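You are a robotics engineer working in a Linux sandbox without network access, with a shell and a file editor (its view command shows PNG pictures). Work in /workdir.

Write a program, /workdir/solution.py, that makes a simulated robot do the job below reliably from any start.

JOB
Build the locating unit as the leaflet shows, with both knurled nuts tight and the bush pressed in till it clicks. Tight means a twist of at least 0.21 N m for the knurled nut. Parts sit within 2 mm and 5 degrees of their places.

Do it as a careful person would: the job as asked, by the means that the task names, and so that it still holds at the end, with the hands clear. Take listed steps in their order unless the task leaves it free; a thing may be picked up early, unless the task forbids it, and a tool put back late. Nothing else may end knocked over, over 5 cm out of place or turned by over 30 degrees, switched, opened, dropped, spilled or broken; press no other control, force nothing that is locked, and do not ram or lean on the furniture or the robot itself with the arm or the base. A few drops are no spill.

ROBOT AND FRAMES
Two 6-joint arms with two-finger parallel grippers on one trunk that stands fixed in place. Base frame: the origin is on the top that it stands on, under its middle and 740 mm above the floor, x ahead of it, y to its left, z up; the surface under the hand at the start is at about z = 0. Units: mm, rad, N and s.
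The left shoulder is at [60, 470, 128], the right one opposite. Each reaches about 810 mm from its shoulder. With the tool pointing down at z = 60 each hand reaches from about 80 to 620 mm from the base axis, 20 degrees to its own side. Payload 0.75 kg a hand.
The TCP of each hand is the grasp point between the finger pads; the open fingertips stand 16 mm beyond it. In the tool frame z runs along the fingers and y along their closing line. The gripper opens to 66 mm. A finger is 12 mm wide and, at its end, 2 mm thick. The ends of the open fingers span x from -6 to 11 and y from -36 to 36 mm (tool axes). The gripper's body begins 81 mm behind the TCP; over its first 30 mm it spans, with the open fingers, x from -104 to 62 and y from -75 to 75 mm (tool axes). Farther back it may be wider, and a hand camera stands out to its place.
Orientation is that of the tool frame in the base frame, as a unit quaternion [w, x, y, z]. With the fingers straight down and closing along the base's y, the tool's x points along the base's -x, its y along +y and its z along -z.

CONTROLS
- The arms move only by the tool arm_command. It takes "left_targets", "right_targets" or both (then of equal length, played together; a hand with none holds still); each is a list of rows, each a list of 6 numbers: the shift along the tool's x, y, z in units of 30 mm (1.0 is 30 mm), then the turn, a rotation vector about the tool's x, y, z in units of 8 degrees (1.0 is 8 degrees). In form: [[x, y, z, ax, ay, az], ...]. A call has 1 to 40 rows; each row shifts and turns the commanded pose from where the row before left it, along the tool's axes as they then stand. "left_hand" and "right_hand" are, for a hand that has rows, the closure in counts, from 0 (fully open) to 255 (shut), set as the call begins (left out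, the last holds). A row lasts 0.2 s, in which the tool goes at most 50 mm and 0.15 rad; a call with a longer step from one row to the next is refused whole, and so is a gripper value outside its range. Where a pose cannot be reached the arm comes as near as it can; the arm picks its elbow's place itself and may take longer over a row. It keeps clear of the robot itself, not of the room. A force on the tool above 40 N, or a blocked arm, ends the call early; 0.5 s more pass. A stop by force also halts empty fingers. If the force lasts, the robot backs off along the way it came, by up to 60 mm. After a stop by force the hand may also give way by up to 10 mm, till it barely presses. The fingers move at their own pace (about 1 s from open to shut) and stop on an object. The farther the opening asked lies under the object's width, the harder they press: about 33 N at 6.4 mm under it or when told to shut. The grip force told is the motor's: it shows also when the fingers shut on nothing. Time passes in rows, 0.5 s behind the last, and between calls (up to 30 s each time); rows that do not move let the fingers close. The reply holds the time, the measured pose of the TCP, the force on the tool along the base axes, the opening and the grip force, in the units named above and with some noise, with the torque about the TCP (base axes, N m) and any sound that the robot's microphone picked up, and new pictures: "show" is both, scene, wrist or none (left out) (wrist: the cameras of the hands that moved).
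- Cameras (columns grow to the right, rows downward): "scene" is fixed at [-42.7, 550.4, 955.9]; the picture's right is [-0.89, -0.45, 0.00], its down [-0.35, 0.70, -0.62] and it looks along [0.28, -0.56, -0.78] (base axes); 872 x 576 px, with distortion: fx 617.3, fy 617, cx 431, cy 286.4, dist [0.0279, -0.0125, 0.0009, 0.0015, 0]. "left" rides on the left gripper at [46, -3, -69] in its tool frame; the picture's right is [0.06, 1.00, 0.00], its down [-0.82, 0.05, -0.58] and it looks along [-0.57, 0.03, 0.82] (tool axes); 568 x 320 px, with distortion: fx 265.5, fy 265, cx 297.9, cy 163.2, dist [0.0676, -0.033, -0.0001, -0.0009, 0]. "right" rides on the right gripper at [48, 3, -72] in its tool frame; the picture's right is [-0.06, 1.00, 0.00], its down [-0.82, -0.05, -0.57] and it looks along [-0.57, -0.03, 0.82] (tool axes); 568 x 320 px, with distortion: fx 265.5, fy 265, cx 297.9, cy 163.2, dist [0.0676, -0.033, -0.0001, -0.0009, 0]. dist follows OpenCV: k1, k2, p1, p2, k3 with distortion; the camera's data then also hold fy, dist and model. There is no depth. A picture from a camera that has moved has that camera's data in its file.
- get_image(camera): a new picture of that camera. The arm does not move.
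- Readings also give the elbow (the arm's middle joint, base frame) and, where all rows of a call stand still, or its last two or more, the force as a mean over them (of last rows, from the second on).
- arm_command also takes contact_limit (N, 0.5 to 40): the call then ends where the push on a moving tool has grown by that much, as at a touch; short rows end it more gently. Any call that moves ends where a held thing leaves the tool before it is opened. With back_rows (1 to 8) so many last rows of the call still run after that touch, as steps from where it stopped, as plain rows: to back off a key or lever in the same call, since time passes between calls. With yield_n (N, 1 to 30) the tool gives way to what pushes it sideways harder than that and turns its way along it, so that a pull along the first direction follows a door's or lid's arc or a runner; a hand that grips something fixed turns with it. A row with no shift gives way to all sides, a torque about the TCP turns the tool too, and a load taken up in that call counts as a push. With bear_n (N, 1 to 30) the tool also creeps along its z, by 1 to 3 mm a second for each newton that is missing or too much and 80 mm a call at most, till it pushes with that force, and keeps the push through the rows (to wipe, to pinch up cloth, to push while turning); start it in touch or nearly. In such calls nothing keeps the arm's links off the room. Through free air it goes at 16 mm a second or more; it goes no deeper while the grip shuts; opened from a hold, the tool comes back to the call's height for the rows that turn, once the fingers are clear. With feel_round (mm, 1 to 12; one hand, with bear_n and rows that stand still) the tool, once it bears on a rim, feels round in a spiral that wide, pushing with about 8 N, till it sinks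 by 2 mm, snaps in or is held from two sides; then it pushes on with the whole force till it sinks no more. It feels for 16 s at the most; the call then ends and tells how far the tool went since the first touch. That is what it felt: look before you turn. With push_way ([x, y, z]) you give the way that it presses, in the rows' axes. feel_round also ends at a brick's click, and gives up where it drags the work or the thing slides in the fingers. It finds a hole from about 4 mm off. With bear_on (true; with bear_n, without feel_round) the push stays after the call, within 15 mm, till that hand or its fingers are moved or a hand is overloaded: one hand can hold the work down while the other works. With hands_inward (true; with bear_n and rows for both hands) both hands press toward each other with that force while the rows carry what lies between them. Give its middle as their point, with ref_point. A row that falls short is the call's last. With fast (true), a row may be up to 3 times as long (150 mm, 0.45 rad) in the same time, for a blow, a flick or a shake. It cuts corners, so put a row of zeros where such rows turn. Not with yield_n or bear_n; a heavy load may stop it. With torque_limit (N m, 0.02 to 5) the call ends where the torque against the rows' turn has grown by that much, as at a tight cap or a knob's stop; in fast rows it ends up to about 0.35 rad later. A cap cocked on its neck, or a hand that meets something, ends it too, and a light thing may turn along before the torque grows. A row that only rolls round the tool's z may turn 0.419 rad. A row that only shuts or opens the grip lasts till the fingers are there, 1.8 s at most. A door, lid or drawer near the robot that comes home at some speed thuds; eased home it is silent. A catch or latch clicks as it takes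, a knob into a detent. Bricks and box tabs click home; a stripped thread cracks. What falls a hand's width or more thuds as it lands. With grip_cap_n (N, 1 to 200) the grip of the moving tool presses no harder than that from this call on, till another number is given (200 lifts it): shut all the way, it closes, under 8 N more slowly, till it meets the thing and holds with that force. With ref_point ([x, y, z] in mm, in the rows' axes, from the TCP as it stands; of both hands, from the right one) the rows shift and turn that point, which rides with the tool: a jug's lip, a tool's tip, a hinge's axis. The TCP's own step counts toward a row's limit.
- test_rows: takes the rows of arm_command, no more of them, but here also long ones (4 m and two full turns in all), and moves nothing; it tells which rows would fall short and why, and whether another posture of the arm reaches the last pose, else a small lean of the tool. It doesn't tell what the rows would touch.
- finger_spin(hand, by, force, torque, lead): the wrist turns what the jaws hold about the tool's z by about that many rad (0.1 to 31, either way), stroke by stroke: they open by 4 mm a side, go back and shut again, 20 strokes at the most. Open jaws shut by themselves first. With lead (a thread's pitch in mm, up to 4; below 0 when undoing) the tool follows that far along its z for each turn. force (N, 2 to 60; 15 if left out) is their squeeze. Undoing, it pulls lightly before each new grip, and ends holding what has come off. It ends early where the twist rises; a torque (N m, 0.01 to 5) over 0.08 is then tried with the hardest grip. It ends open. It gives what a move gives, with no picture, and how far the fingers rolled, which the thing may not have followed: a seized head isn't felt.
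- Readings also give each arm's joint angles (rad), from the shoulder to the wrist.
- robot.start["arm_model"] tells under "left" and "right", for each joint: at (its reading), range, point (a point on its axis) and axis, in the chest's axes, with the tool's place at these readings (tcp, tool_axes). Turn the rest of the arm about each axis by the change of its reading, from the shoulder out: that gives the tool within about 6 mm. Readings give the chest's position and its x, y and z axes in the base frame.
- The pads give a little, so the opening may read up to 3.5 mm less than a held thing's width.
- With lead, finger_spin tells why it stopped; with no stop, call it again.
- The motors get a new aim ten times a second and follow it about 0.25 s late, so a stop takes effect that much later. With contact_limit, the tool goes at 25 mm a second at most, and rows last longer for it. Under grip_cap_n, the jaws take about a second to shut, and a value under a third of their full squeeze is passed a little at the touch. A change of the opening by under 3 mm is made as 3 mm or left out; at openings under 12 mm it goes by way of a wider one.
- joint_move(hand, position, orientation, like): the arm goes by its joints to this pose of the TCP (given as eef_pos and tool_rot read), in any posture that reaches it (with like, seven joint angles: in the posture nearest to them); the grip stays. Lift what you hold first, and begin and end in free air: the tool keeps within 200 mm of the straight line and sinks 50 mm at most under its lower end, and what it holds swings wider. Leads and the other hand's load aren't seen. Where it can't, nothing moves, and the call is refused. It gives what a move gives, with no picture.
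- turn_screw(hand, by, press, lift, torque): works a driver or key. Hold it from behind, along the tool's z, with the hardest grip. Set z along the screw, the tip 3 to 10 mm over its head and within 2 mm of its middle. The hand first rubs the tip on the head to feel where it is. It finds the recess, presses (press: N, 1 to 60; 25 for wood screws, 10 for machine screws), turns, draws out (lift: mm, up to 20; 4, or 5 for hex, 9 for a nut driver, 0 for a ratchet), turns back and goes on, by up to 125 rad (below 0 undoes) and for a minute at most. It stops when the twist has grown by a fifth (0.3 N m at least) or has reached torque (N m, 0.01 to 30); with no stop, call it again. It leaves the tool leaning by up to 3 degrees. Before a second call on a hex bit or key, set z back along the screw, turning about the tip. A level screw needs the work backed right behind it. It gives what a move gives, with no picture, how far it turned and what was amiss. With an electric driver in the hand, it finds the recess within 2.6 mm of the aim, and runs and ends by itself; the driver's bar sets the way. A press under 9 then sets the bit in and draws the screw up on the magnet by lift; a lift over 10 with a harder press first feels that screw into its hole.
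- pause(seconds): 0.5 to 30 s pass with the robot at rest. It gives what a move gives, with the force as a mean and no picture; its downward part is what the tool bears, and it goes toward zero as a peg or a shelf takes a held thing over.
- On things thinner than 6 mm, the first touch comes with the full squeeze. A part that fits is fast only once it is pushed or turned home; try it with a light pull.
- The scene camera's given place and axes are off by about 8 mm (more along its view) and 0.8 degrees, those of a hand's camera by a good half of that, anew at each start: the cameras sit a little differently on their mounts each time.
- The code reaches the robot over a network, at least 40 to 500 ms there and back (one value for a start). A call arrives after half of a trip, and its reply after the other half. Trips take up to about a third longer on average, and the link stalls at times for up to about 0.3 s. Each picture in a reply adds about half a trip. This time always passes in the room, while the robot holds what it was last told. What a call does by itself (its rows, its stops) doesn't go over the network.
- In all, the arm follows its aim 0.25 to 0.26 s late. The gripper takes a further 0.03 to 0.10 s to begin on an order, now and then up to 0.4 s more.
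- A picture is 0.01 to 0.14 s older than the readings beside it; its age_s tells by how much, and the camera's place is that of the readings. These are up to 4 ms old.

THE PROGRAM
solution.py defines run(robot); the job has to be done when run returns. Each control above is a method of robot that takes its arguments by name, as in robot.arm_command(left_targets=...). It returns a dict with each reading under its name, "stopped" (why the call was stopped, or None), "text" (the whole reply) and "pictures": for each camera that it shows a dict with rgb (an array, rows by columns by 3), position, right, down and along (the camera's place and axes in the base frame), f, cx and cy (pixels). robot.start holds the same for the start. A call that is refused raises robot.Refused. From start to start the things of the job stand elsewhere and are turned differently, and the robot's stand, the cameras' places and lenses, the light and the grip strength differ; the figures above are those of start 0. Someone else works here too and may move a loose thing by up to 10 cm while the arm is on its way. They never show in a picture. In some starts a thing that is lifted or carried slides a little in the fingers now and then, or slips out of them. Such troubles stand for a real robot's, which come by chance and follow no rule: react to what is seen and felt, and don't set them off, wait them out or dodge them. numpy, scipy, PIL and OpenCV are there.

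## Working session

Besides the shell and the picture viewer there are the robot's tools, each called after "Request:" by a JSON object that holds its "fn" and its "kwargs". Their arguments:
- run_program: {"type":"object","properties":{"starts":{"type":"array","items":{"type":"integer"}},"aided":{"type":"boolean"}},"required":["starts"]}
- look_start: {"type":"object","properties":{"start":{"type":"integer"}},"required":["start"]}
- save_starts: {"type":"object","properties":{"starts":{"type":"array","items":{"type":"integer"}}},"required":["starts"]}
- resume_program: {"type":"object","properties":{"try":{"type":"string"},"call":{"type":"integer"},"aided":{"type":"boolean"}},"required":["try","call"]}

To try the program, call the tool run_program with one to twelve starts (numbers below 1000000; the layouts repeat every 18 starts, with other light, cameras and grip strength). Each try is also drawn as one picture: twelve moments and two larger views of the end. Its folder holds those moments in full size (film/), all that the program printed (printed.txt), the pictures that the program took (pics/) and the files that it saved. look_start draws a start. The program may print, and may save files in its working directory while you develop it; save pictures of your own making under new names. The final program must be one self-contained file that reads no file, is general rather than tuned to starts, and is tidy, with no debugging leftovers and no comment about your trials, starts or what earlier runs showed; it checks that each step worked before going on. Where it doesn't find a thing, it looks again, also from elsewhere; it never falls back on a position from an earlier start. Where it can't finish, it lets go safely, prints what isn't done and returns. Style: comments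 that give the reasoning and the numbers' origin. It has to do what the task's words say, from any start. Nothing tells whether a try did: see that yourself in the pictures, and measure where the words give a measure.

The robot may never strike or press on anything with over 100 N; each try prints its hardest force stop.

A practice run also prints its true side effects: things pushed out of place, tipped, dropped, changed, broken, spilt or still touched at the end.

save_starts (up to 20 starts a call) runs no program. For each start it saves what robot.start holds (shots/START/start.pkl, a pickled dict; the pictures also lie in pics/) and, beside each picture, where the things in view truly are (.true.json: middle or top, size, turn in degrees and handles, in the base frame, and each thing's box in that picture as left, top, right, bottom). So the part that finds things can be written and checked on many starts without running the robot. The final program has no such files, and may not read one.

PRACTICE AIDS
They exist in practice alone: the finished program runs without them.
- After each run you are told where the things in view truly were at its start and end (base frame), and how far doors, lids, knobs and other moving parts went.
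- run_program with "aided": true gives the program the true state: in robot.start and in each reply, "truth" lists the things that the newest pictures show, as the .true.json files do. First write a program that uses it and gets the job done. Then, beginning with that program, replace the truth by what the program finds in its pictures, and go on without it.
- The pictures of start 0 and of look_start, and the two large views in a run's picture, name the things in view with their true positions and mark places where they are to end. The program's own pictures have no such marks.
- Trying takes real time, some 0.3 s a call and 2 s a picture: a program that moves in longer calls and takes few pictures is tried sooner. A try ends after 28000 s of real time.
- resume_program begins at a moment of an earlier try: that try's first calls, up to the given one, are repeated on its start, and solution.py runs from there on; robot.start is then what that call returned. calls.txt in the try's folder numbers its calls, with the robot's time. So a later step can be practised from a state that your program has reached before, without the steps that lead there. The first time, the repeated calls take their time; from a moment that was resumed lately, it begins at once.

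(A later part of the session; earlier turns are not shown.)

```bash
cd /workdir; cat src/d_world.py src/e_arm.py
```

```text
# ---------------------------------------------------------------------------------------------- the estimate

class Thing:
    """Something with an uncertain pose relative to its parent (None for the robot's base frame)."""

    def __init__(self, kind=None):
        self.kind, self.shape = kind, SHAPES.get(kind, Shape())
        self.parent, self.local, self.slots = None, np.eye(4), None

    @property
    def pose(self):
        return self.local if self.parent is None else self.parent.pose @ self.local

    def twists(self):
        """How an error in each of its six values moves it, as twists in the base frame."""
        return adjoint(self.pose)

    def correct(self, step):
        self.local = moved(self.local, step)


class Joints(Thing):
    """An arm's end. Its six values are the joints' offsets from their readings, which stay nearly constant."""

    def __init__(self, hand):
        super().__init__()
        self.hand, self.reading, self.offsets = hand, np.zeros(6), np.zeros(6)

    @property
    def pose(self):
        return forward(self.hand, self.reading + self.offsets)

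    def twists(self):
        axes, points, _ = links(self.hand, self.reading + self.offsets)
        return np.c_[np.cross(points, axes), axes].T

    def correct(self, step):
        self.offsets = self.offsets + step


def spread(across, up, tilt, turn):
    """Standard deviations of a pose: sideways and along its z in mm, tilt and turn in degrees."""
    return np.array([across, across, up, tilt * DEG, tilt * DEG, turn * DEG])


class World:
    """One Kalman filter over the arms, the cameras and all things that have been found."""

    # What no number of edges makes up for: a model's small errors and the lens's.
    FIT_FLOOR = np.diag(spread(0.12, 0.2, 0.12, 0.08) ** 2)

    def __init__(self):
        self.things, self.covariance = [], np.zeros((0, 0))
        self.wood, self.bare = {}, np.zeros(GRID.shape[:2], bool)

    def put(self, thing, local, deviations, parent=None):
        """Enters a thing, or forgets what was known of it."""
        if thing.slots is None:
            thing.slots = slice(len(self.covariance), len(self.covariance) + 6)
            self.covariance = np.pad(self.covariance, (0, 6))
        if thing not in self.things:
            self.things.append(thing)
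        thing.local, thing.parent = local, parent
        self.fade(thing, 0, deviations)
        return thing

    def fade(self, thing, keep, deviations, about=np.eye(4)):
        """Keeps a share of a thing's error and adds new uncertainty, with turns about a point of the thing."""
        self.covariance[thing.slots] *= keep
        self.covariance[:, thing.slots] *= keep
        self.covariance[thing.slots, thing.slots] += adjoint(about) * np.square(deviations) @ adjoint(about).T

    def drop(self, thing):
        if thing in self.things:
            self.things.remove(thing)

    def all(self, kind):
        return [thing for thing in self.things if thing.kind == kind]

    def solids(self, frame=np.eye(4), without=()):
        into = inverse(frame)
        placed = [(into @ thing.pose, thing.shape.solids) for thing in self.things if thing not in without]
        return Solids([(where @ middle, half, is_round) for where, solids in placed + [(into, STAND)]
                       for middle, half, is_round in solids])

    def relative(self, camera, thing):
        """A thing's pose in a camera, how it depends on the filter's values, and its covariance."""
        jacobian = np.zeros((6, len(self.covariance)))
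        for link, sign in ((thing, 1), (camera, -1)):
            while link is not None:
                jacobian[:, link.slots] += sign * link.twists()
                link = link.parent
        jacobian = adjoint(inverse(thing.pose)) @ jacobian
        return inverse(camera.pose) @ thing.pose, jacobian, jacobian @ self.covariance @ jacobian.T + self.FIT_FLOOR

    def absorb(self, thing, match):
        """The filter's update, repeated because the first corrections of the joints are large."""
        soften = np.linalg.inv(np.eye(6) + match.information @ self.FIT_FLOOR)
        information, pull = soften @ match.information, soften @ match.pull
        total = np.zeros(len(self.covariance))
        for _ in range(3):
            expected, jacobian, _ = self.relative(match.view.camera, thing)
            shared = self.covariance @ jacobian.T
            gain = shared @ np.linalg.inv(np.eye(6) + information @ jacobian @ shared)
            step = gain @ (pull - information @ (between(match.pose, expected) - jacobian @ total)) - total
            total += step
            for each in self.things:
                each.correct(step[each.slots])
        self.covariance = self.covariance - gain @ information @ shared.T
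        self.covariance = (self.covariance + self.covariance.T) / 2

    def view(self, picture, camera):
        """Prepares a picture. Colours are judged against the wood in each camera's first, wide picture."""
        view = View(picture, camera)
        if camera not in self.wood:
            tints = view.tints[view.valid > 0]
            wooden = (tints[:, 0] > 0.1) & (tints[:, 0] < 0.5) & (tints[:, 1] < -0.18) & (tints[:, 1] > -0.7) & (tints[:, 2] > 4.2)
            self.wood[camera] = np.median(tints[wooden if wooden.any() else ~wooden], axis=0)
        view.wood = self.wood[camera]
        return view

    def match(self, view, thing, shape=None):
        """Fits a thing near where it is expected, as widely as that is uncertain. Nothing is changed yet."""
        shape = shape or thing.shape
        expected, _, covariance = self.relative(view.camera, thing)
        others = self.solids(view.camera.pose, without=[thing])
        pixel = max(expected[2, 3], 50) / view.focal[0]
        deviations = np.sqrt(np.diag(covariance))
        radius = min(3 * deviations[:2].max(), 120)
        swing = 2.5 * deviations[5] if shape.period else 0
        starts = [expected]
        if radius + swing * shape.radius > 6 * pixel and expected[2, 3] > 50:
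            # Turn and height are stepped so that the outline shifts by some five pixels from one to the next.
            span = shape.radius / pixel / 5
            turns = np.linspace(-swing, swing, 2 * min(round(swing * span), 5) + 1) if swing * span > 0.5 else [0]
            rise = 2.5 * deviations[2]
            count = min(round(rise / np.linalg.norm(expected[:3, 3]) * span), 6)
            tried = [expected @ pose((0, 0, up), rot_z(turn)) for turn in turns
                     for up in (np.linspace(-rise, rise, 2 * count + 1) if count else [0])]
            starts += [start for _, start in best_shifts(view, shape, tried, expected[:3, :2].T, radius)[:6]]
        blur = radius + 3 * (deviations[2] + deviations[3:5].max() * shape.radius)
        matches = [Match(view, shape, start, expected, covariance, others, np.clip(blur / pixel, 3, 8)) for start in starts]
        return max(matches, key=lambda match: match.merit)

    def track(self, view, thing, shape=None, quality=0.5):
        """Updates a thing from a view if it is there."""
        match = self.match(view, thing, shape)
        found = match.convincing and match.quality > quality
        if found:
            self.absorb(thing, match)
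        return found

    def track_held(self, view, part, pinch):
        """Updates a part that is pinched at a point along its y. It may have slid on the pads or swung between them."""
        steady = self.match(view, part)
        expected, _, covariance = self.relative(view.camera, part)
        covariance = covariance + adjoint(pinch) * SLIDE ** 2 @ adjoint(pinch).T
        swung = [expected @ pinch @ pose(rotation=rot_y(swing * DEG)) @ inverse(pinch) for swing in range(-20, 21, 4)]
        starts = swung[3:8] + [start for _, start in best_shifts(view, part.shape, swung, expected[:3, [0, 2]].T, 8)[:4]]
        others = self.solids(view.camera.pose, without=[part])
        slid = max((Match(view, part.shape, start, expected, covariance, others, 8) for start in starts), key=lambda match: match.merit)
        # One camera tells little about depth and tilt, so a slide counts only if it shifts the outline clearly.
        rims = part.shape.fixed_edges[:, :3]
        shift = np.linalg.norm(view.project(apply(slid.pose, rims)) - view.project(apply(steady.pose, rims)), axis=1).mean()
        if slid.seen > 0.15 and slid.quality > 0.5 and slid.rims > max(steady.rims + 0.3, 0.7) and shift > 3:
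            print(f'    SLID {between(expected @ pinch, slid.pose @ pinch).round(2)} rims {steady.rims:.2f} -> {slid.rims:.2f}')
            self.fade(part, 1, SLIDE, pinch)
            self.absorb(part, slid)
        elif steady.seen > 0.15 and steady.quality > 0.5:
            self.absorb(part, steady)
        else:
            print(f'    held part unseen q {steady.quality:.2f} {slid.quality:.2f} c {steady.colour:.2f} seen {steady.seen:.2f}')

    def note_bare_top(self, view):
        """Marks where the wood shows: there is clutter on the top that has no model."""
        points = apply(inverse(view.camera.pose), GRID)
        self.bare |= view.shows(points) & (points[..., 2] < 500) & (sample(view.like('wood'), view.project(points)) > 0.5)

    def rests(self, kind, place):
        """The heights at which a thing of this kind can stand at a place, the likeliest first."""
        for thing in self.all('board'):
            if thing.shape.body.distance(apply(inverse(thing.pose), [(*place, BOARD_TOP / 2)]))[0] < 0:
                return KEPT_AT.get(kind, []) + [BOARD_TOP]
        return [RAIL_TOP, 0.0] if 'shim' in kind else [0.0]

    def search(self, view, kind, farthest, astray):
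        """Looks for one more thing of a kind, up to a distance; one that is astray may rest at any of its heights.

        Gives the matches that convince, the best first.
        """
        shape, into = SHAPES[kind], inverse(view.camera.pose)
        radius = 0.4 * shape.radius + 15 if shape.period else 22
        eye = view.camera.pose[:3, 3]
        others = self.solids(view.camera.pose)
        proposals = []
        for place in LEAFLET_SEEDS if kind == 'leaflet' else self._seeds(view, shape, farthest):
            # Turning in steps that shift its far end by 8 mm keeps an outline within the blur of the coarse search.
            turns = np.arange(0, shape.period, 8 / shape.radius) if shape.period else [heading(eye[:2] - place)]
            if kind == 'leaflet':
                turns = np.arange(-0.5, 0.5, 0.05)
            for height in self.rests(kind, place)[:None if astray else 1]:
                starts = [into @ pose((*place, height), rot_z(turn)) for turn in turns]
                proposals += best_shifts(view, shape, starts, into[:3, :2].T, radius)[:2]
        proposals = [start for _, start in sorted(proposals, key=lambda entry: -entry[0]) if self._stands_free(shape, start, others)]
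        matches = []
        for start in proposals[:12]:
            covariance = self._covariance_at(view.camera, view.camera.pose @ start) + np.diag(RESTING ** 2)
            match = Match(view, shape, start, start, covariance, others, 6)
            heights = self.rests(kind, (view.camera.pose @ match.pose)[:2, 3])
            match.rest = round((view.camera.pose @ start)[2, 3])
            # The leaflet is too big for one picture, but a corner with two clean edges tells enough.
            enough = match.seen > 0.18 and match.quality > 0.85 if kind == 'leaflet' else match.seen > 0.4 and match.quality > 0.65
            if match.convincing and enough and match.rest in heights and self._stands_free(shape, match.pose, others):
                matches.append((match.merit - 0.06 * heights.index(match.rest), match))
        return [match for _, match in sorted(matches, key=lambda entry: -entry[0])]

    @staticmethod
    def _stands_free(shape, where, others):
        """Nothing known may lie on the line of sight to its top, or a stud could pass for a dowel behind it."""
        top = apply(where, (0, 0, shape.height + 1))
        sight = top - unit(top) * np.arange(0, 150, 4)[:, None]
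        return others.distance(np.vstack([sight, apply(where, (0, 0, shape.height / 2))])).min() > 0.9

    def _seeds(self, view, shape, farthest):
        """Round things are sought all over the top; for the others only the best patches of their colour are tried."""
        spacing = 5 if shape.period else 30
        places = np.dstack(np.meshgrid(np.arange(-90, 760, spacing), np.arange(-640, 641, spacing), indexing='ij')).astype(float)
        middle = shape.skin.mean(0)
        points = apply(inverse(view.camera.pose), np.dstack([places + (middle[0], 0), np.full(places.shape[:2], middle[2] + 8)]))
        in_sight = view.shows(points) & (np.linalg.norm(points, axis=2) < farthest)
        if not shape.period:
            return places[cv2.dilate(in_sight.astype(np.uint8), np.ones((3, 3))) * (points[..., 2] > 40) > 0]
        like, size = sample(view.like(shape.colour), view.project(points)) * in_sight, shape.radius / 3 / spacing
        patch = cv2.GaussianBlur(like, (0, 0), size) - 0.7 * cv2.GaussianBlur(like, (0, 0), 2.5 * size)
        peaks = (patch == cv2.dilate(patch, np.ones((int(2 * size) | 1,) * 2))) & (patch > 0.08)
        return places[peaks][np.argsort(-patch[peaks])[:8]]

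    def _covariance_at(self, camera, where):
        """How uncertain a known pose is as a camera sees it."""
        probe = Thing()
        probe.local, probe.slots = where, slice(0, 6)
        _, jacobian, _ = self.relative(camera, probe)
        jacobian[:, probe.slots] -= np.eye(6)
        return jacobian @ self.covariance @ jacobian.T

    def enter(self, thing, match):
        """Enters a thing that was found, flat on what it rests on."""
        where = match.view.camera.pose @ match.pose
        self.put(thing, pose((*where[:2, 3], match.rest), rot_z(heading(where[:3, 0]))), RESTING * (3, 3, 1, 1, 1, 2))
        self.absorb(thing, match)
        return thing


GRID = np.stack(np.meshgrid(np.arange(-90, 760, 5.0), np.arange(-640, 641, 5.0), 0.0, indexing='ij'), -1)[:, :, 0]
LEAFLET_SEEDS = np.array([(x, y) for x in range(400, 800, 120) for y in range(-420, 421, 120)])
# How far a part may get out of place in the fingers; the pads allow no more than a slide and a swing.
SLIDE = np.array([3, 0.5, 3, 0.7 * DEG, 7 * DEG, 0.7 * DEG])
# A thing that rests somewhere is level and at a known height; its place and turn are free.
RESTING = spread(10, 0.3, 0.2, 10)
# On the parts board, the dowels stand in holes and the washers lie on posts.
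KEPT_AT = {'dowel': [5.0], 'washer': [34.0]}


# ---------------------------------------------------------------------------------------------- moving an arm

class Trouble(Exception):
    """A step can't go on as planned."""


def quaternion_matrix(q):
    w, axis = q[0], np.array(q[1:], float)
    return cv2.Rodrigues(unit(axis) * 2 * np.arctan2(np.linalg.norm(axis), w))[0]


def camera_pose(picture):
    u, _, v = np.linalg.svd(np.array([picture['right'], picture['down'], picture['along']]).T)
    return pose(picture['position'], u @ v)


def gripper_points(width):
    """Points on the gripper (tool frame) and the room that each needs. The fingertips' corners come first."""
    points = []
    # The fingers taper: their depth, their span in x, and their inner and outer faces from the opening.
    for z, low, high, inner, outer in ((15.5, -6, 9, 0, 2.5), (8, -6, 11, 0, 5.5), (0, -7, 12, 1, 9), (-9, -10, 14, 2, 13),
                                       (-18, -13, 16, 3, 18), (-30, -18, 22, 4, 30), (-45, -22, 25, 6, 40), (-62, -24, 25, 6, 42)):
        points += [(x, side * (width / 2 + y), z, 0 if z > -20 else 4)
                   for side in (-1, 1) for y in (inner, outer) for x in (low, (low + high) / 2, high)]
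    points += [(x, y, -81, 10) for x in (-28, 0, 28) for y in np.linspace(-75, 75, 9)]
    points += [(x, y, -71, 10) for x in (42, 60) for y in (-18, 0, 18)]
    points += [(x, y, -94, 10) for x in (-104, -85, -65, -45) for y in (-20, 0, 20)]
    points += [(x, 0, z, 35) for x, z in ((-85, -120), (-40, -130), (30, -115), (0, -160), (0, -200))]
    return np.array(points, float)


def ease(hand, q):
    """How far joint readings are from the nearest limit, in rad; below zero they are out of bounds.

    The ranges are those of arm_model, less a margin for friction. The elbow must stay bent, the wrist off
    its singular straight, and the robot refuses to swing an arm more than 77 degrees toward its mast.
    """
    waist = (-75.5 * DEG, 1.2) if hand == 'left' else (-1.2, 75.5 * DEG)
    low, high = np.array([waist, (-1.6, 1.17), (0.5, 2.9), (-2.0, 2.0), (0.3, 2.12), (-2.97, 2.97)]).T
    return np.minimum(q - low, high - q).min(-1)


class Arm:
    """Moves one arm to true poses and keeps its part of the filter up to date."""

    # What the joint offsets leave unexplained; it changes over some 150 mm of travel.
    SLACK = spread(0.4, 0.5, 0.12, 0.12)

    def __init__(self, robot, world, hand):
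        self.robot, self.world, self.hand = robot, world, hand
        self.joints = world.put(Joints(hand), np.eye(4), np.array([2, 2, 2, 3, 3, 5]) * DEG)
        self.tool = world.put(Thing(), np.eye(4), self.SLACK, self.joints)
        mount = inverse(self._read_pose(robot.start)) @ camera_pose(robot.start['pictures'][hand])
        self.camera = world.put(Thing(), mount, spread(4.5, 9, 0.45, 0.45), self.tool)
        self.joints.reading = joints_for(hand, self._read_pose(robot.start))
        self.held, self.grip, self.heard = None, None, ''
        self.note(robot.start)
        self._lose_track()

    def _read_pose(self, reply):
        return pose(reply[self.hand + '_eef_pos'], quaternion_matrix(reply[self.hand + '_tool_rot']))

    def note(self, reply):
        """Takes in a reply's readings."""
        reading = joints_for(self.hand, self._read_pose(reply))
        way = np.abs(reading - self.joints.reading) @ (450, 450, 300, 150, 150, 50) / 150
        keep = np.exp(-way / 2)
        self.tool.local = moved(np.eye(4), keep * between(np.eye(4), self.tool.local))
        self.world.fade(self.tool, keep, np.sqrt(1 - keep ** 2) * self.SLACK)
        self.world.fade(self.joints, 1, np.full(6, 0.02 * DEG * np.sqrt(way)))
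        self.joints.reading, self.reply, self.width = reading, reply, reply[self.hand + '_width']
        self.heard += str(reply.get('heard') or '')

    def _lose_track(self):
        """Rows add to the commanded pose, which can't be read; some calls change it by an unknown amount."""
        self.goal, self.command, self.on_track = self.joints.reading, self._read_pose(self.reply), False
        self.way, self.bias = np.zeros(6), self._friction(self.goal)[0]

    def regain_track(self):
        """A joint move to where the arm is sets the commanded pose outright. For free air only."""
        if not self.on_track:
            place, rotation = (list(self.reply[self.hand + name]) for name in ('_eef_pos', '_tool_rot'))
            like = list(self.reply[self.hand + '_joint angles'])
            try:
                reply = self.robot.joint_move(hand=self.hand, position=place, orientation=rotation, like=like)
            except self.robot.Refused:
                return
            self._lose_track()
            self.on_track = not reply['stopped']
            self.note(reply)

    def reading_for(self, tool):
        return (joints_for(self.hand, tool @ inverse(self.tool.local)) - self.joints.offsets + np.pi) % (2 * np.pi) - np.pi

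    def pose_at(self, reading):
        return forward(self.hand, reading + self.joints.offsets) @ self.tool.local

    @property
    def aim(self):
        """Where the tool is meant to be."""
        return self.pose_at(self.goal)

    @property
    def holding(self):
        """The pads give by up to 3.5 mm; fingers that are closer than that have lost their part."""
        return self.width > self.grip.width - 5

    def _friction(self, q):
        """How far each joint sags under gravity, and how far friction makes it trail; fitted to test moves."""
        _, points, tool = links(self.hand, q)
        elbow, wrist, hand = (np.hypot(*(p - SHOULDER[self.hand])[:2]) for p in (points[2], points[3], tool[:3, 3] - 100 * tool[:3, 2]))
        moment = 9.81e-3 * (0.5 * elbow * np.sign(q[1] + ELBOW_OFFSET) + 0.5 * wrist + 0.9 * hand)
        return np.array([0, 3.2 * moment, 6, 0, 3, 0]) * 1e-3, np.array([2.5, 1.9 * moment + 4.5, 6.5, 3, 3, 3]) * 1e-3

    def follow(self, path, opening=None, look=False, **options):
        """Leads the joints through a list of readings, a row or more for each. Gives a view if asked."""
        commands = []
        for q in path:
            self.way = np.where(abs(q - self.goal) > 4e-4, np.sign(q - self.goal), self.way)
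            sag, trail = self._friction(q)
            self.goal = q
            commands.append(q - sag + self.way * trail + self.bias)
        rows, last = [], joints_for(self.hand, self.command)
        for q in commands:
            # A row that only rolls the wrist may be nearly three times as long as another.
            most = 0.41 if abs(q - last)[:5].max() < 1e-7 else 0.14
            for count in itertools.count(int(abs(q - last).max() / 0.41) + 1):
                poses = [self.command] + [forward(self.hand, last + (q - last) * (i + 1) / count) for i in range(count)]
                steps = np.array([between(a, b) for a, b in zip(poses, poses[1:])])
                if np.linalg.norm(steps[:, :3], axis=1).max() < 40 and np.linalg.norm(steps[:, 3:], axis=1).max() < most:
                    break
            rows += (steps / np.repeat([30, 8 * DEG], 3)).round(6).tolist()
            self.command, last = poses[-1], q
        rows += [[0.0] * 6] * (2 if look else 1)
        if opening is not None:
            options[self.hand + '_hand'] = int(np.clip(round(255 * (1 - opening / 66.4)), 0, 255))
        for first in range(0, len(rows), 40):
            show = 'wrist' if look and first + 40 >= len(rows) else 'none'
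            reply = self.robot.arm_command(**{self.hand + '_targets': rows[first:first + 40]}, show=show, **options)
            self.note(reply)
            if reply['stopped'] or 'out of reach' in reply['text']:
                self._lose_track()
                raise Trouble(f"the {self.hand} arm was stopped: {reply['stopped'] or 'out of reach'}")
        return self._view(reply) if look else None

    def _view(self, reply):
        view = self.world.view(reply['pictures'][self.hand], self.camera)
        view.mask_fingers(inverse(self.camera.local), self.width)
        return view

    def find_fingers(self, view):
        """Corrects the camera's mount on the fingers. Only a clean fit counts, as they have inner edges too."""
        self.world.track(view.with_fingers(), self.tool, fingers(self.width), quality=0.87)
        view.mask_fingers(inverse(self.camera.local), self.width)

    def look(self):
        return self.follow([], look=True)

    def line(self, start, end, step):
        """Readings along a straight line between two tool poses."""
        twist = between(start, end)
        count = int(max(np.linalg.norm(twist[:3]), 300 * np.linalg.norm(twist[3:])) / step) + 1
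        return [self.reading_for(moved(start, twist * (i + 1) / count)) for i in range(count)]

    def glide(self, target, step=3, **options):
        return self.follow(self.line(self.aim, target, step), **options)

    def approach(self, target, beyond=0, **options):
        """Comes down on a pose from 14 mm over it, and on by so much.

        Where a joint sticks depends on how it came, so each is brought in over a fresh stroke and always the
        same way; the error that is left then repeats itself and can be taken out.
        """
        over = self.reading_for(raised(target, 14))
        run_up = np.where(self.reading_for(target) - over < -2e-3, -1, 1) * np.array([6, 0, 0, 12, 0, 12]) * 1e-3
        path = self.line(self.aim, self.pose_at(over - run_up), 15) + [over - run_up, over - run_up / 2, over]
        return self.follow(path + self.line(raised(target, 14), raised(target, -beyond), 3.5), **options)

    def learn(self):
        """Takes out most of the error that the last move in free air has left; the rest of it is chance."""
        self.bias = self.bias + 0.7 * np.clip(self.goal - self.joints.reading, -0.025, 0.025)

    def relax(self, tool):
        """Aims at a pose with no allowance for friction: the joints stay put, and give way alike to all sides."""
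        self.goal = np.r_[self.reading_for(tool)[:5], self.goal[5]]
        self.way[:5], self.bias = 0, np.zeros(6)

    def roll(self, angle, pace=0.4, wait=1, **options):
        """Rolls the wrist to a reading by so much a row, after some rows in which the fingers can move."""
        angles = np.linspace(self.goal[5], angle, int(abs(angle - self.goal[5]) / pace) + 2)[1:]
        return self.follow([self.goal] * wait + [np.r_[self.goal[:5], each] for each in angles], **options)

    @property
    def twist(self):
        """The torque against a clockwise roll. It comes from the roll's own motor, which has little friction."""
        return -np.dot(self.reply[self.hand + '_wrist_torque'], self._read_pose(self.reply)[:3, 2])

    def room(self, tool, width, solids, cargo=None):
        """The least free room around the gripper, and around what it holds, at a pose."""
        points = gripper_points(width) if cargo is None else np.vstack([gripper_points(width), cargo])
        places = apply(tool, points[:, :3])
        return (np.minimum(solids.distance(places), places[:, 2] + 2) - points[:, 3]).min()

    def within_reach(self, tool):
        """The pose itself, or the same place with the tool leaning out as far as the reach needs."""
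        out = tool[:2, 3] - SHOULDER[self.hand][:2]
        for lean in np.arange(0, 50, 2) * DEG:
            leant = pose(tool[:3, 3], cv2.Rodrigues(np.r_[unit(out)[::-1] * (1, -1), 0] * lean)[0] @ tool[:3, :3])
            reading = self.reading_for(leant)
            if reading[2] > 0.55 and reading[4] < 2.1:
                break
        return leant

    def upright_path(self, tool, height):
        """Readings from a pose straight up to a height."""
        rises = np.linspace(0, max(height - tool[2, 3], 0), int(max(height - tool[2, 3], 0) / 18) + 2)
        return [self.reading_for(self.within_reach(raised(tool, rise))) for rise in rises]

    def travel(self, target, **options):
        """Goes up, across and down to a pose, at the lowest height that keeps well clear of everything."""
        solids, cargo = self.world.solids(without=[self.held]), None
        if self.held:
            edges = apply(self.held.local, self.held.shape.fixed_edges[::4, :3])
            cargo = np.c_[edges, np.zeros(len(edges))]
        width, routes = max(self.width, options.get('opening', 0)), []
        for height, tuck in itertools.product((0, 110, 140, 170, 200, 240, 290), (0, 0.5)):
            up, down = self.upright_path(self.aim, height), self.upright_path(target, height)[::-1]
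            # Tucking the arm in on the way takes the hand past the leaflet.
            count = int((abs(down[0] - up[-1]) * (500, 500, 400, 250, 250, 240)).max() / 30) + 2
            shares = np.linspace(0, 1, count)[:, None]
            across = up[-1] + shares * (down[0] - up[-1]) + tuck * np.sin(np.pi * shares) * (0, -0.6, 0.6, 0, 0, 0)
            finer = np.vstack([across, (across[1:] + across[:-1]) / 2])
            path = up + list(across[1:-1]) + down
            if ease(self.hand, np.array(path)).min() > min(ease(self.hand, self.goal), 0) - 0.03:
                routes.append((min(self.room(self.pose_at(q), width, solids, cargo) for q in finer), path))
                if routes[-1][0] > 18:
                    break
        room, path = max(routes, key=lambda route: route[0], default=(0, None))
        if room < 4:
            raise Trouble(f'the {self.hand} arm has no free way')
        self.bias = np.zeros(6)
        return self.follow([q for before, q in zip([self.goal] + path, path) if abs(q - before).max() > 1e-4], **options)

    def park(self):
        """Out to the arm's own side, clear of the other arm."""
        side = 1 if self.hand == 'left' else -1
        target = pose(SHOULDER[self.hand] + (210, side * 110, 200), rot_z(side * 0.48) @ DOWN)
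        if np.linalg.norm(self.aim[:3, 3] - target[:3, 3]) > 40:
            self.travel(target)

    def viewpoints(self, target, distance, tilt, turns):
        """Tool poses that show a place over the fingertips, from so far off and at that tilt from straight above."""
        sight = unit(np.array([-0.33, 0, 0.94]))
        out = heading(np.array(target[:2]) - SHOULDER[self.hand][:2])
        solids = self.world.solids(without=[self.held])
        for turn in turns:
            for lean in np.arange(0, 40, 5) * DEG:
                rotation = rot_z(out) @ rot_y(-lean) @ rot_z(turn * DEG) @ rot_y((19 - tilt) * DEG) @ DOWN
                tool = pose(target - rotation @ (self.camera.local[:3, 3] + distance * sight), rotation)
                if ease(self.hand, self.reading_for(tool)) > 0.03 and self.room(tool, 66, solids) > 25:
                    yield tool
                    break
```

```bash
cd /workdir; cat src/f_plan.py; sed -n 1,260p src/g_job.py
```

```text
# ---------------------------------------------------------------------------------------------- choosing a grasp

# For each part: the width that the fingers close on, the height on the part where they touch, and how far
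# their tips reach past that point.
GRIPS = {
    'dowel': (12, 55, 8), 'riser': (40, 23, 8), 'blue shim': (40, 2.5, 4), 'red shim': (40, 1.5, 4),
    'retainer': (40, 8, 5), 'washer': (26, 2, 4), 'nut': (30, 13, 9.5), 'bush': (28, 15.5, 3.5),
    'ring': (34, 7, 4.5), 'pin': (22.6, 46, 8),
}
STROKE = 2.8    # a nut is spun by rolling the wrist from minus this to plus this
LEANS = np.arange(-65, 66, 5) * DEG
RELAY = 4.5    # setting a part down on the way costs as much as leaning by 35 degrees at both ends
PLAY = 16    # the fingers open this much wider than a part, where there is room


class Grip:
    """How a kind of part is pinched: with so much play for the open fingers, and a plate so far off its middle."""

    def __init__(self, kind, play=PLAY, shift=0):
        self.kind, (self.width, height, past) = kind, GRIPS[kind]
        self.opening, self.pinch = self.width + play, pose((shift, 0, height))
        # The pads' middle is 2 mm off the tool's axis, but a nut has to lie on that axis to be spun.
        self.reach = pose((0 if kind == 'nut' else -2, 0, past - 16))

    def tool(self, lean):
        """The tool's pose in the part's frame. It leans about the closing line; below 0 its camera is on top."""
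        return self.pinch @ pose(rotation=rot_y(-lean) @ DOWN) @ self.reach


class Holds:
    """The ways in which an arm can hold a part at a pose and lift it by rise: a table of costs by lean and turn.

    The fingers need so much room when the part is raised by clear. With a roll, the wrist should be near it.
    """

    def __init__(self, arm, grip, where, solids, rise, clear=5, least_room=3, roll=None):
        self.arm, self.grip, self.where, self.solids = arm, grip, where, solids
        self.rise, self.clear, self.least_room = rise, clear, least_room
        self.turns = np.arange(0, 2 * np.pi, SHAPES[grip.kind].period or 10 * DEG)
        turned = where @ np.array([pose(rotation=rot_z(turn)) for turn in self.turns])
        self.tools = turned @ np.array([grip.tool(lean) for lean in LEANS])[:, None]
        readings = np.array([arm.reading_for(raised(self.tools, up)) for up in (0, rise)])
        margin, tilt = ease(arm.hand, readings).min(0), np.arccos(np.clip(-self.tools[..., 2, 2], -1, 1)) / DEG
        # Leaning with the camera low gives a flat view, which tells least about where things are.
        costs = tilt / np.where(self.tools[..., 2, 0] < 0, 15, 30) + 4 * np.maximum(0, 0.25 - margin) + 0.5 * abs(readings[0, ..., 3])
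        costs += 0.1 * abs(readings[0, ..., 5]) if roll is None else abs(readings[0, ..., 5] - roll) + np.where(LEANS, np.inf, 0)[:, None]
        self.costs = np.where((margin > 0) & (abs(self.tools[..., 2, 1]) < 0.12) & (tilt < 66), costs, np.inf)
        self.bounds, self.known = self.costs.min(1), {}

    def best(self, index):
        """(cost, turn) of the best hold at one lean, now with the room around the hand and the camera's view."""
        if index not in self.known:
            rims = SHAPES[self.grip.kind].fixed_edges[:, :3]
            foot, best = apply(raised(self.where, self.rise - 15), rims[rims[:, 2] < rims[:, 2].min() + 1]), (np.inf, None)
            for k in np.argsort(self.costs[index]):
                cost, tool = self.costs[index, k], self.tools[index, k]
                if cost >= best[0]:
                    break
                room = self.arm.room(raised(tool, self.clear), self.grip.opening, self.solids)
                if room > self.least_room:
                    # The part's foot should be in sight as it enters or leaves its seat.
                    hidden = self.solids.hide(foot, apply(raised(tool, self.rise - 15), self.arm.camera.local[:3, 3]))
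                    best = min(best, (cost + max(0, 10 - room) / 4 + 2 * hidden.mean(), self.turns[k]))
            self.known[index] = best
        return self.known[index]


class Plan:
    """Carries a part to a place in one grasp: the lean, and the turn about the part's axis at both ends."""

    def __init__(self, cost, part, place, arm, grip, lean, take_turn, put_turn):
        self.cost, self.part, self.place, self.arm, self.grip = cost, part, place, arm, grip
        self.lean, self.take_turn, self.put_turn = lean, take_turn, put_turn


def carry(part, takes, puts, limit=np.inf):
    """The cheapest plan under a limit, given each arm's holds at the start and at the place; or None."""
    best = None
    for take, put in zip(takes, puts):
        for index in np.argsort(take.bounds + put.bounds):
            if take.bounds[index] + put.bounds[index] >= limit:
                break
            cost = put.best(index)[0]
            if cost + take.bounds[index] < limit and cost + take.best(index)[0] < limit:
                limit = cost + take.best(index)[0]
                best = Plan(limit, part, put.where, take.arm, take.grip, LEANS[index], take.best(index)[1], put.best(index)[1])
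    return best


def free_spots(world, part, near):
    """Places on the bare top with room for a part and the fingers around it, the nearest and roomiest first."""
    spots = GRID[::5, ::5].reshape(-1, 3)
    bare = 5 * cv2.distanceTransform(cv2.medianBlur(world.bare.astype(np.uint8), 3), cv2.DIST_L2, 3)[::5, ::5].ravel().clip(0, 99)
    free = np.minimum(world.solids(without=[part]).distance(spots + (0, 0, 5)), bare + 8) - part.shape.radius
    order = np.argsort(np.linalg.norm(spots - near, axis=1) - 2 * np.minimum(free, 60))
    return spots[order][free[order] > 28]


def plan_for(world, arms, part, place, depth):
    """The best way to a seat that lies so deep under its entry. It may lead to a spot where a hand takes it on."""
    solids, roll, best = world.solids(without=[part]), -STROKE if part.kind == 'nut' else None, None
    for play, shift in ((PLAY, 0), (9, 0), (9, 22), (9, -22))[:4 if part.shape.period else 2]:
        grip = Grip(part.kind, play, shift)
        takes = [Holds(arm, grip, part.pose, solids, 45) for arm in arms]
        puts = [Holds(arm, grip, place, solids, depth + 19, np.clip(depth - 5, 5, 9), 2, roll) for arm in arms]
        best = carry(part, takes, puts)
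        for spot in free_spots(world, part, place[:3, 3])[:80]:
            limit = best.cost - RELAY if best else np.inf
            if limit < 1:
                break
            halts = [Holds(arm, grip, pose(spot, place[:3, :3]), solids, 45) for arm in arms]
            onward = carry(part, halts, puts, limit)
            first = onward and carry(part, takes, halts, limit - onward.cost)
            if first:
                first.cost += onward.cost + RELAY
                best = first
        if best:
            break
    return best


# ---------------------------------------------------------------------------------------------- the job

class Step:
    """A part's seat in the base's frame, and the height of its underside where it first meets the unit."""

    def __init__(self, kind, y, seat, entry):
        self.kind, self.entry, self.part, self.done = kind, entry, None, False
        self.rise = self.twist = 0.0    # of a nut: how far it has yet to go, and the last twist on it
        self.seat = pose((0, y, seat), rot_z(np.pi / 2))


def leaflet_steps(side):
    """Of each pair, the one away from the parts board comes first, so that no part is carried over its twin."""
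    return ([Step('dowel', y * DOWEL_Y, 4, BASE_TOP) for y in (side, -side)]
            + [Step(kind, 0, seat, STUD_TOP) for kind, seat in (('riser', 24), ('blue shim', 54), ('red shim', 59), ('retainer', 62))]
            + [Step('washer', y * STUD_Y, 76, STUD_TOP) for y in (side, -side)]
            + [Step('nut', y * STUD_Y, 80, STUD_TOP) for y in (side, -side)]
            + [Step('bush', 0, 63, 76), Step('ring', 0, 80, 80), Step('pin', 0, 65, 92)])


WANTED = {'leaflet': 1, 'base': 1, 'board': 1, 'riser': 1, 'green shim': 1, 'blue shim': 1, 'red shim': 1,
          'retainer': 1, 'ring': 1, 'nut': 2, 'bush': 1, 'washer': 2, 'dowel': 2, 'pin': 1}
LANDMARKS = ('base', 'leaflet', 'board')
ON_BOARD = ('nut', 'bush', 'washer', 'dowel')
# Views of these places cover all of the top that the hands can reach.
TOP = [(180, -110), (420, -110), (180, 110), (420, 110), (250, 330), (450, 330), (180, -330), (450, -330)]


class Job:
    def __init__(self, robot):
        self.robot, self.world = robot, World()
        self.arms = [Arm(robot, self.world, hand) for hand in HANDS]
        self.steps, self.last_seen = [], np.array([300.0, 0.0])

    @property
    def base(self):
        return self.world.all('base')[0]

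    def use(self, arm):
        """One arm works at a time, with the other out of its way."""
        for other in self.arms:
            if other is not arm:
                other.park()
        return arm

    # ---- finding things

    def missing(self):
        return [kind for kind, count in WANTED.items() if len(self.world.all(kind)) < count]

    def discover(self, view, kinds, astray=False):
        for kind in kinds:
            while kind in self.missing():
                matches = self.world.search(view, kind, 900 if kind in LANDMARKS else 450, astray)
                if not matches:
                    break
                thing = self.world.enter(Thing(kind), matches[0])
                print(f'    found {kind} {thing.pose[:3, 3].round()} q {matches[0].quality:.2f} c {matches[0].colour:.2f} seen {matches[0].seen:.2f} d {matches[0].pose[2, 3]:.0f}')
                if 'shim' in kind and matches[0].rest == RAIL_TOP:
                    self.world.put(Thing('rails'), raised(thing.pose, -RAIL_TOP), np.zeros(6))

    def overlook(self):
        """Finds the big things from a height that clears the leaflet, wherever it stands."""
        for (swing, radius), arm in itertools.product(((50, 380), (30, 380), (65, 340), (45, 460)), self.arms[::-1]):
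            if not set(LANDMARKS) & set(self.missing()):
                break
            turn = rot_z(swing * DEG * (1 if arm.hand == 'right' else -1))
            tool = pose(SHOULDER[arm.hand] + turn @ (radius, 0, 210), turn @ rot_y(-12 * DEG) @ DOWN)
            view = self.view_from(arm, [tool])
            if view:
                arm.find_fingers(view)
                self.orient(view)
                self.discover(view, LANDMARKS)
        if 'base' in self.missing():
            raise Trouble('the base plate was not found')

    def orient(self, view):
        """Corrects the arm's errors on the things that stand fast. Tells whether it saw one."""
        found = [self.world.track(view, landmark) for landmark in self.world.all('base') + self.world.all('board')]
        self.world.note_bare_top(view)
        return any(found)

    def view_from(self, arm, tools):
        """A view from the first of these poses that the arm can get to; or None."""
        for tool in itertools.islice(tools, 3):
            try:
                return self.use(arm).travel(tool, opening=66, look=True)
            except Trouble:
                arm.regain_track()
        return None

    def calibrate(self, arm):
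        """Finds the arm's errors from views of the base, or else of the board, and its camera's mount from its fingers."""
        seen = 0
        for landmark in self.world.all('base') + self.world.all('board'):
            for distance, tilt, turns in ((300, 15, (0, 40, -40)), (250, 30, (-70, -45)), (230, 5, (-140, -110)), (230, 20, (0, 20, -20)),
                                          (250, 30, (70, 45)), (230, 5, (140, 110)), (260, 15, (-20, 20))):
                view = self.view_from(arm, arm.viewpoints(landmark.pose[:3, 3] + (0, 0, BASE_TOP), distance, tilt, turns))
                if view:
                    arm.find_fingers(view)
                    seen += self.orient(view)
            if seen >= 4:
                return
        print(f'The {arm.hand} camera has seen little of the base and the board.')

    def survey(self, places, kinds, distance=300, astray=False):
        """Looks at places from above until nothing of these kinds is missing."""
        for place in places:
            if not set(kinds) & set(self.missing()):
                return
            for arm in sorted(self.arms, key=lambda arm: np.linalg.norm(SHOULDER[arm.hand][:2] - place)):
                view = self.view_from(arm, arm.viewpoints(np.r_[place, 20], distance, 20, (0, 30, -30, 60, -60, 100, -100)))
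                if view:
                    self.orient(view)
                    self.discover(view, kinds, astray)
                    break

    def prepare(self):
        for arm in self.arms:
            arm.regain_track()
            arm.follow(arm.upright_path(arm.aim, 330))
        self.overlook()
        for arm in self.arms:
            self.calibrate(arm)
        for board in self.world.all('board'):
            self.survey(apply(board.pose, [(-60, 0, 0), (60, 0, 0), (0, 40, 0)])[:, :2], ON_BOARD, 240)
        self.survey(TOP, list(WANTED))
        board = self.world.all('board')[0]
        self.steps = leaflet_steps(1 if self.base.pose[1, 1] * (self.base.pose[1, 3] - board.pose[1, 3]) > 0 else -1)

    def lose(self, part):
        self.last_seen = part.pose[:2, 3]
        self.world.drop(part)

    def refind(self, kind, place):
        """Looks for a part that is not where it was: first around that place, then everywhere."""
        near = [place + shift for shift in ((0, 0), (-90, 0), (0, 90), (0, -90), (90, 0))]
        self.survey(near + TOP, [kind], 260, astray=True)
        if not self.loose(kind):
            raise Trouble(f'the {kind} was not found')

    # ---- handling parts

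    def loose(self, kind):
        return [thing for thing in self.world.all(kind) if thing.parent is None]

    def seat(self, step):
        """Where a part belongs. The last three line up with the retainer, which has some play on the dowels."""
        retainers = [each.part for each in self.steps if each.done and each.kind == 'retainer']
        shift = retainers[0].local[:2, 3] if step.kind in ('bush', 'ring', 'pin') else (0, 0)
        return self.base.pose @ pose((*shift, 0)) @ step.seat

    def take(self, plan):
        """Picks a part up, with two close looks at it on the way."""
        arm, part, grip = self.use(plan.arm), plan.part, plan.grip
        hold = pose(rotation=rot_z(plan.take_turn)) @ grip.tool(plan.lean)
        for height in (90, 40):
            target = arm.within_reach(raised(part.pose @ hold, height))
            view = arm.travel(target, opening=grip.opening, look=True) if height == 90 else arm.approach(target, look=True)
            self.world.fade(part, 1, spread(1, 0, 0, 1))
            if not self.world.track(view, part):
                self.lose(part)
                raise Trouble('it is not where it was')
        arm.learn()
        arm.approach(raised(part.pose @ hold, 25), beyond=17)
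        arm.learn()
        arm.glide(part.pose @ hold)
        arm.follow([], opening=0)
        arm.follow([])
        if not -5 < arm.width - grip.width < 2:
            self.lose(part)
            arm.follow([], opening=min(max(arm.width + 8, grip.opening), 66))
            raise Trouble('the fingers have not closed on it')
        self.attach(arm, part, grip, plan.take_turn, plan.lean)
        arm.bias = np.zeros(6)
        arm.glide(raised(arm.aim, 25))
        self.check_hold(arm, arm.glide(arm.within_reach(raised(arm.aim, 20)), 8, look=True))

    def attach(self, arm, part, grip, turn, lean):
        """The fingers have centred the part and squared it to themselves; along them it is where it was."""
        meant = inverse(grip.tool(lean))
        slip = between(meant, inverse(arm.tool.pose) @ part.pose @ pose(rotation=rot_z(turn))) * (1, 0, 1, 0, 1, 0)
        self.world.put(part, moved(meant, slip), np.zeros(6), arm.tool)
        self.world.fade(part, 1, IN_HAND, grip.pinch)
        arm.held, arm.grip = part, grip

    def check_hold(self, arm, view):
        if not arm.holding:
            raise Trouble(f'the {arm.held.kind} has slipped out')
        self.world.track_held(view, arm.held, arm.grip.pinch)

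    def watch(self, arm, view):
        """Measures the held part and the unit in one view."""
        self.check_hold(arm, view)
        self.orient_on_unit(view)

    @staticmethod
    def tool_for(arm, place):
        """The tool's pose that brings the held part to a place."""
        return place @ inverse(arm.held.local)

    def set_down(self, arm, place):
        part = arm.held
        self.check_hold(arm, arm.travel(raised(self.tool_for(arm, place), 30), look=True))
        arm.approach(raised(self.tool_for(arm, place), 8))
        arm.learn()
        arm.glide(raised(self.tool_for(arm, place), -1.5), 2)
        self.let_go(arm)
        self.world.put(part, pose((*part.pose[:2, 3], 0), rot_z(heading(part.pose[:3, 0]))), spread(2, 0.3, 0.2, 3))
        arm.glide(raised(arm.aim, 40), 6)

    def let_go(self, arm):
        arm.follow([], opening=arm.grip.width + 12)
        arm.held = None

    def insert(self, arm, step, turn):
        """Lines the held part up over its seat and lowers it in."""
        part, level = arm.held, step.seat[2, 3]

        def seat(height):
            return self.tool_for(arm, raised(self.seat(step), height - level) @ pose(rotation=rot_z(turn)))

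        self.watch(arm, arm.travel(arm.within_reach(seat(step.entry + 35)), look=True))
        arm.learn()
        for attempt in range(4):
            for allowed in (0.7, 0.9, 1.1, 1.3, 1.5):
                self.watch(arm, arm.approach(seat(step.entry + 5), look=True))
                arm.learn()
                miss = between(seat(step.entry + 5) @ part.local, part.pose)
                print(f'    over the seat, off by {miss[:3].round(2)} mm {(miss[3:] / DEG).round(2)} deg')
                if np.linalg.norm(miss[:2]) < allowed and np.linalg.norm(miss[3:]) < 1.5 * DEG:
                    break
            # The part is let go a little early where the fingers would meet the unit.
            solids, last = self.world.solids(without=[part]), step.entry - 3.5 if step.kind == 'nut' else level - 1.5
            while arm.room(seat(last), arm.width + 1, solids) < 0.8 and last < step.entry:
                last += 0.5
            for height in [*np.arange(step.entry - 5, last + 3, -10), last]:
                arm.glide(seat(height))
                print(f'    lowered to {height:.1f}, lag {part.pose[2, 3] - height:.2f}, off {between(seat(height) @ part.local, part.pose)[:2].round(2)}', arm.reply[arm.hand + '_contact_force'])
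                for radius in (1.5, 2.5):
                    if part.pose[2, 3] > height + 3.5:
                        self.wiggle(arm, radius)
                        print(f'    wiggled, lag {part.pose[2, 3] - height:.2f}')
                if part.pose[2, 3] > height + 5:
                    break
            self.watch(arm, arm.look())
            miss = between(self.seat(step) @ pose(rotation=rot_z(turn)), part.pose)
            print(f'    end: part at {miss.round(3)}')
            if miss[2] + level < last + 5 and np.linalg.norm(miss[:2]) < 2:
                return
            arm.glide(seat(step.entry + 12))
        raise Trouble(f'the {step.kind} does not go in')

    @staticmethod
    def wiggle(arm, radius):
        """Circles the tool while it bears lightly, so that the part's chamfer finds the hole."""
        centre = arm.aim
        poses = [pose(radius * np.array([np.cos(a), np.sin(a), 0])) @ centre for a in np.arange(9) * np.pi / 4]
        arm.follow([arm.reading_for(each) for each in poses + [centre]])
```

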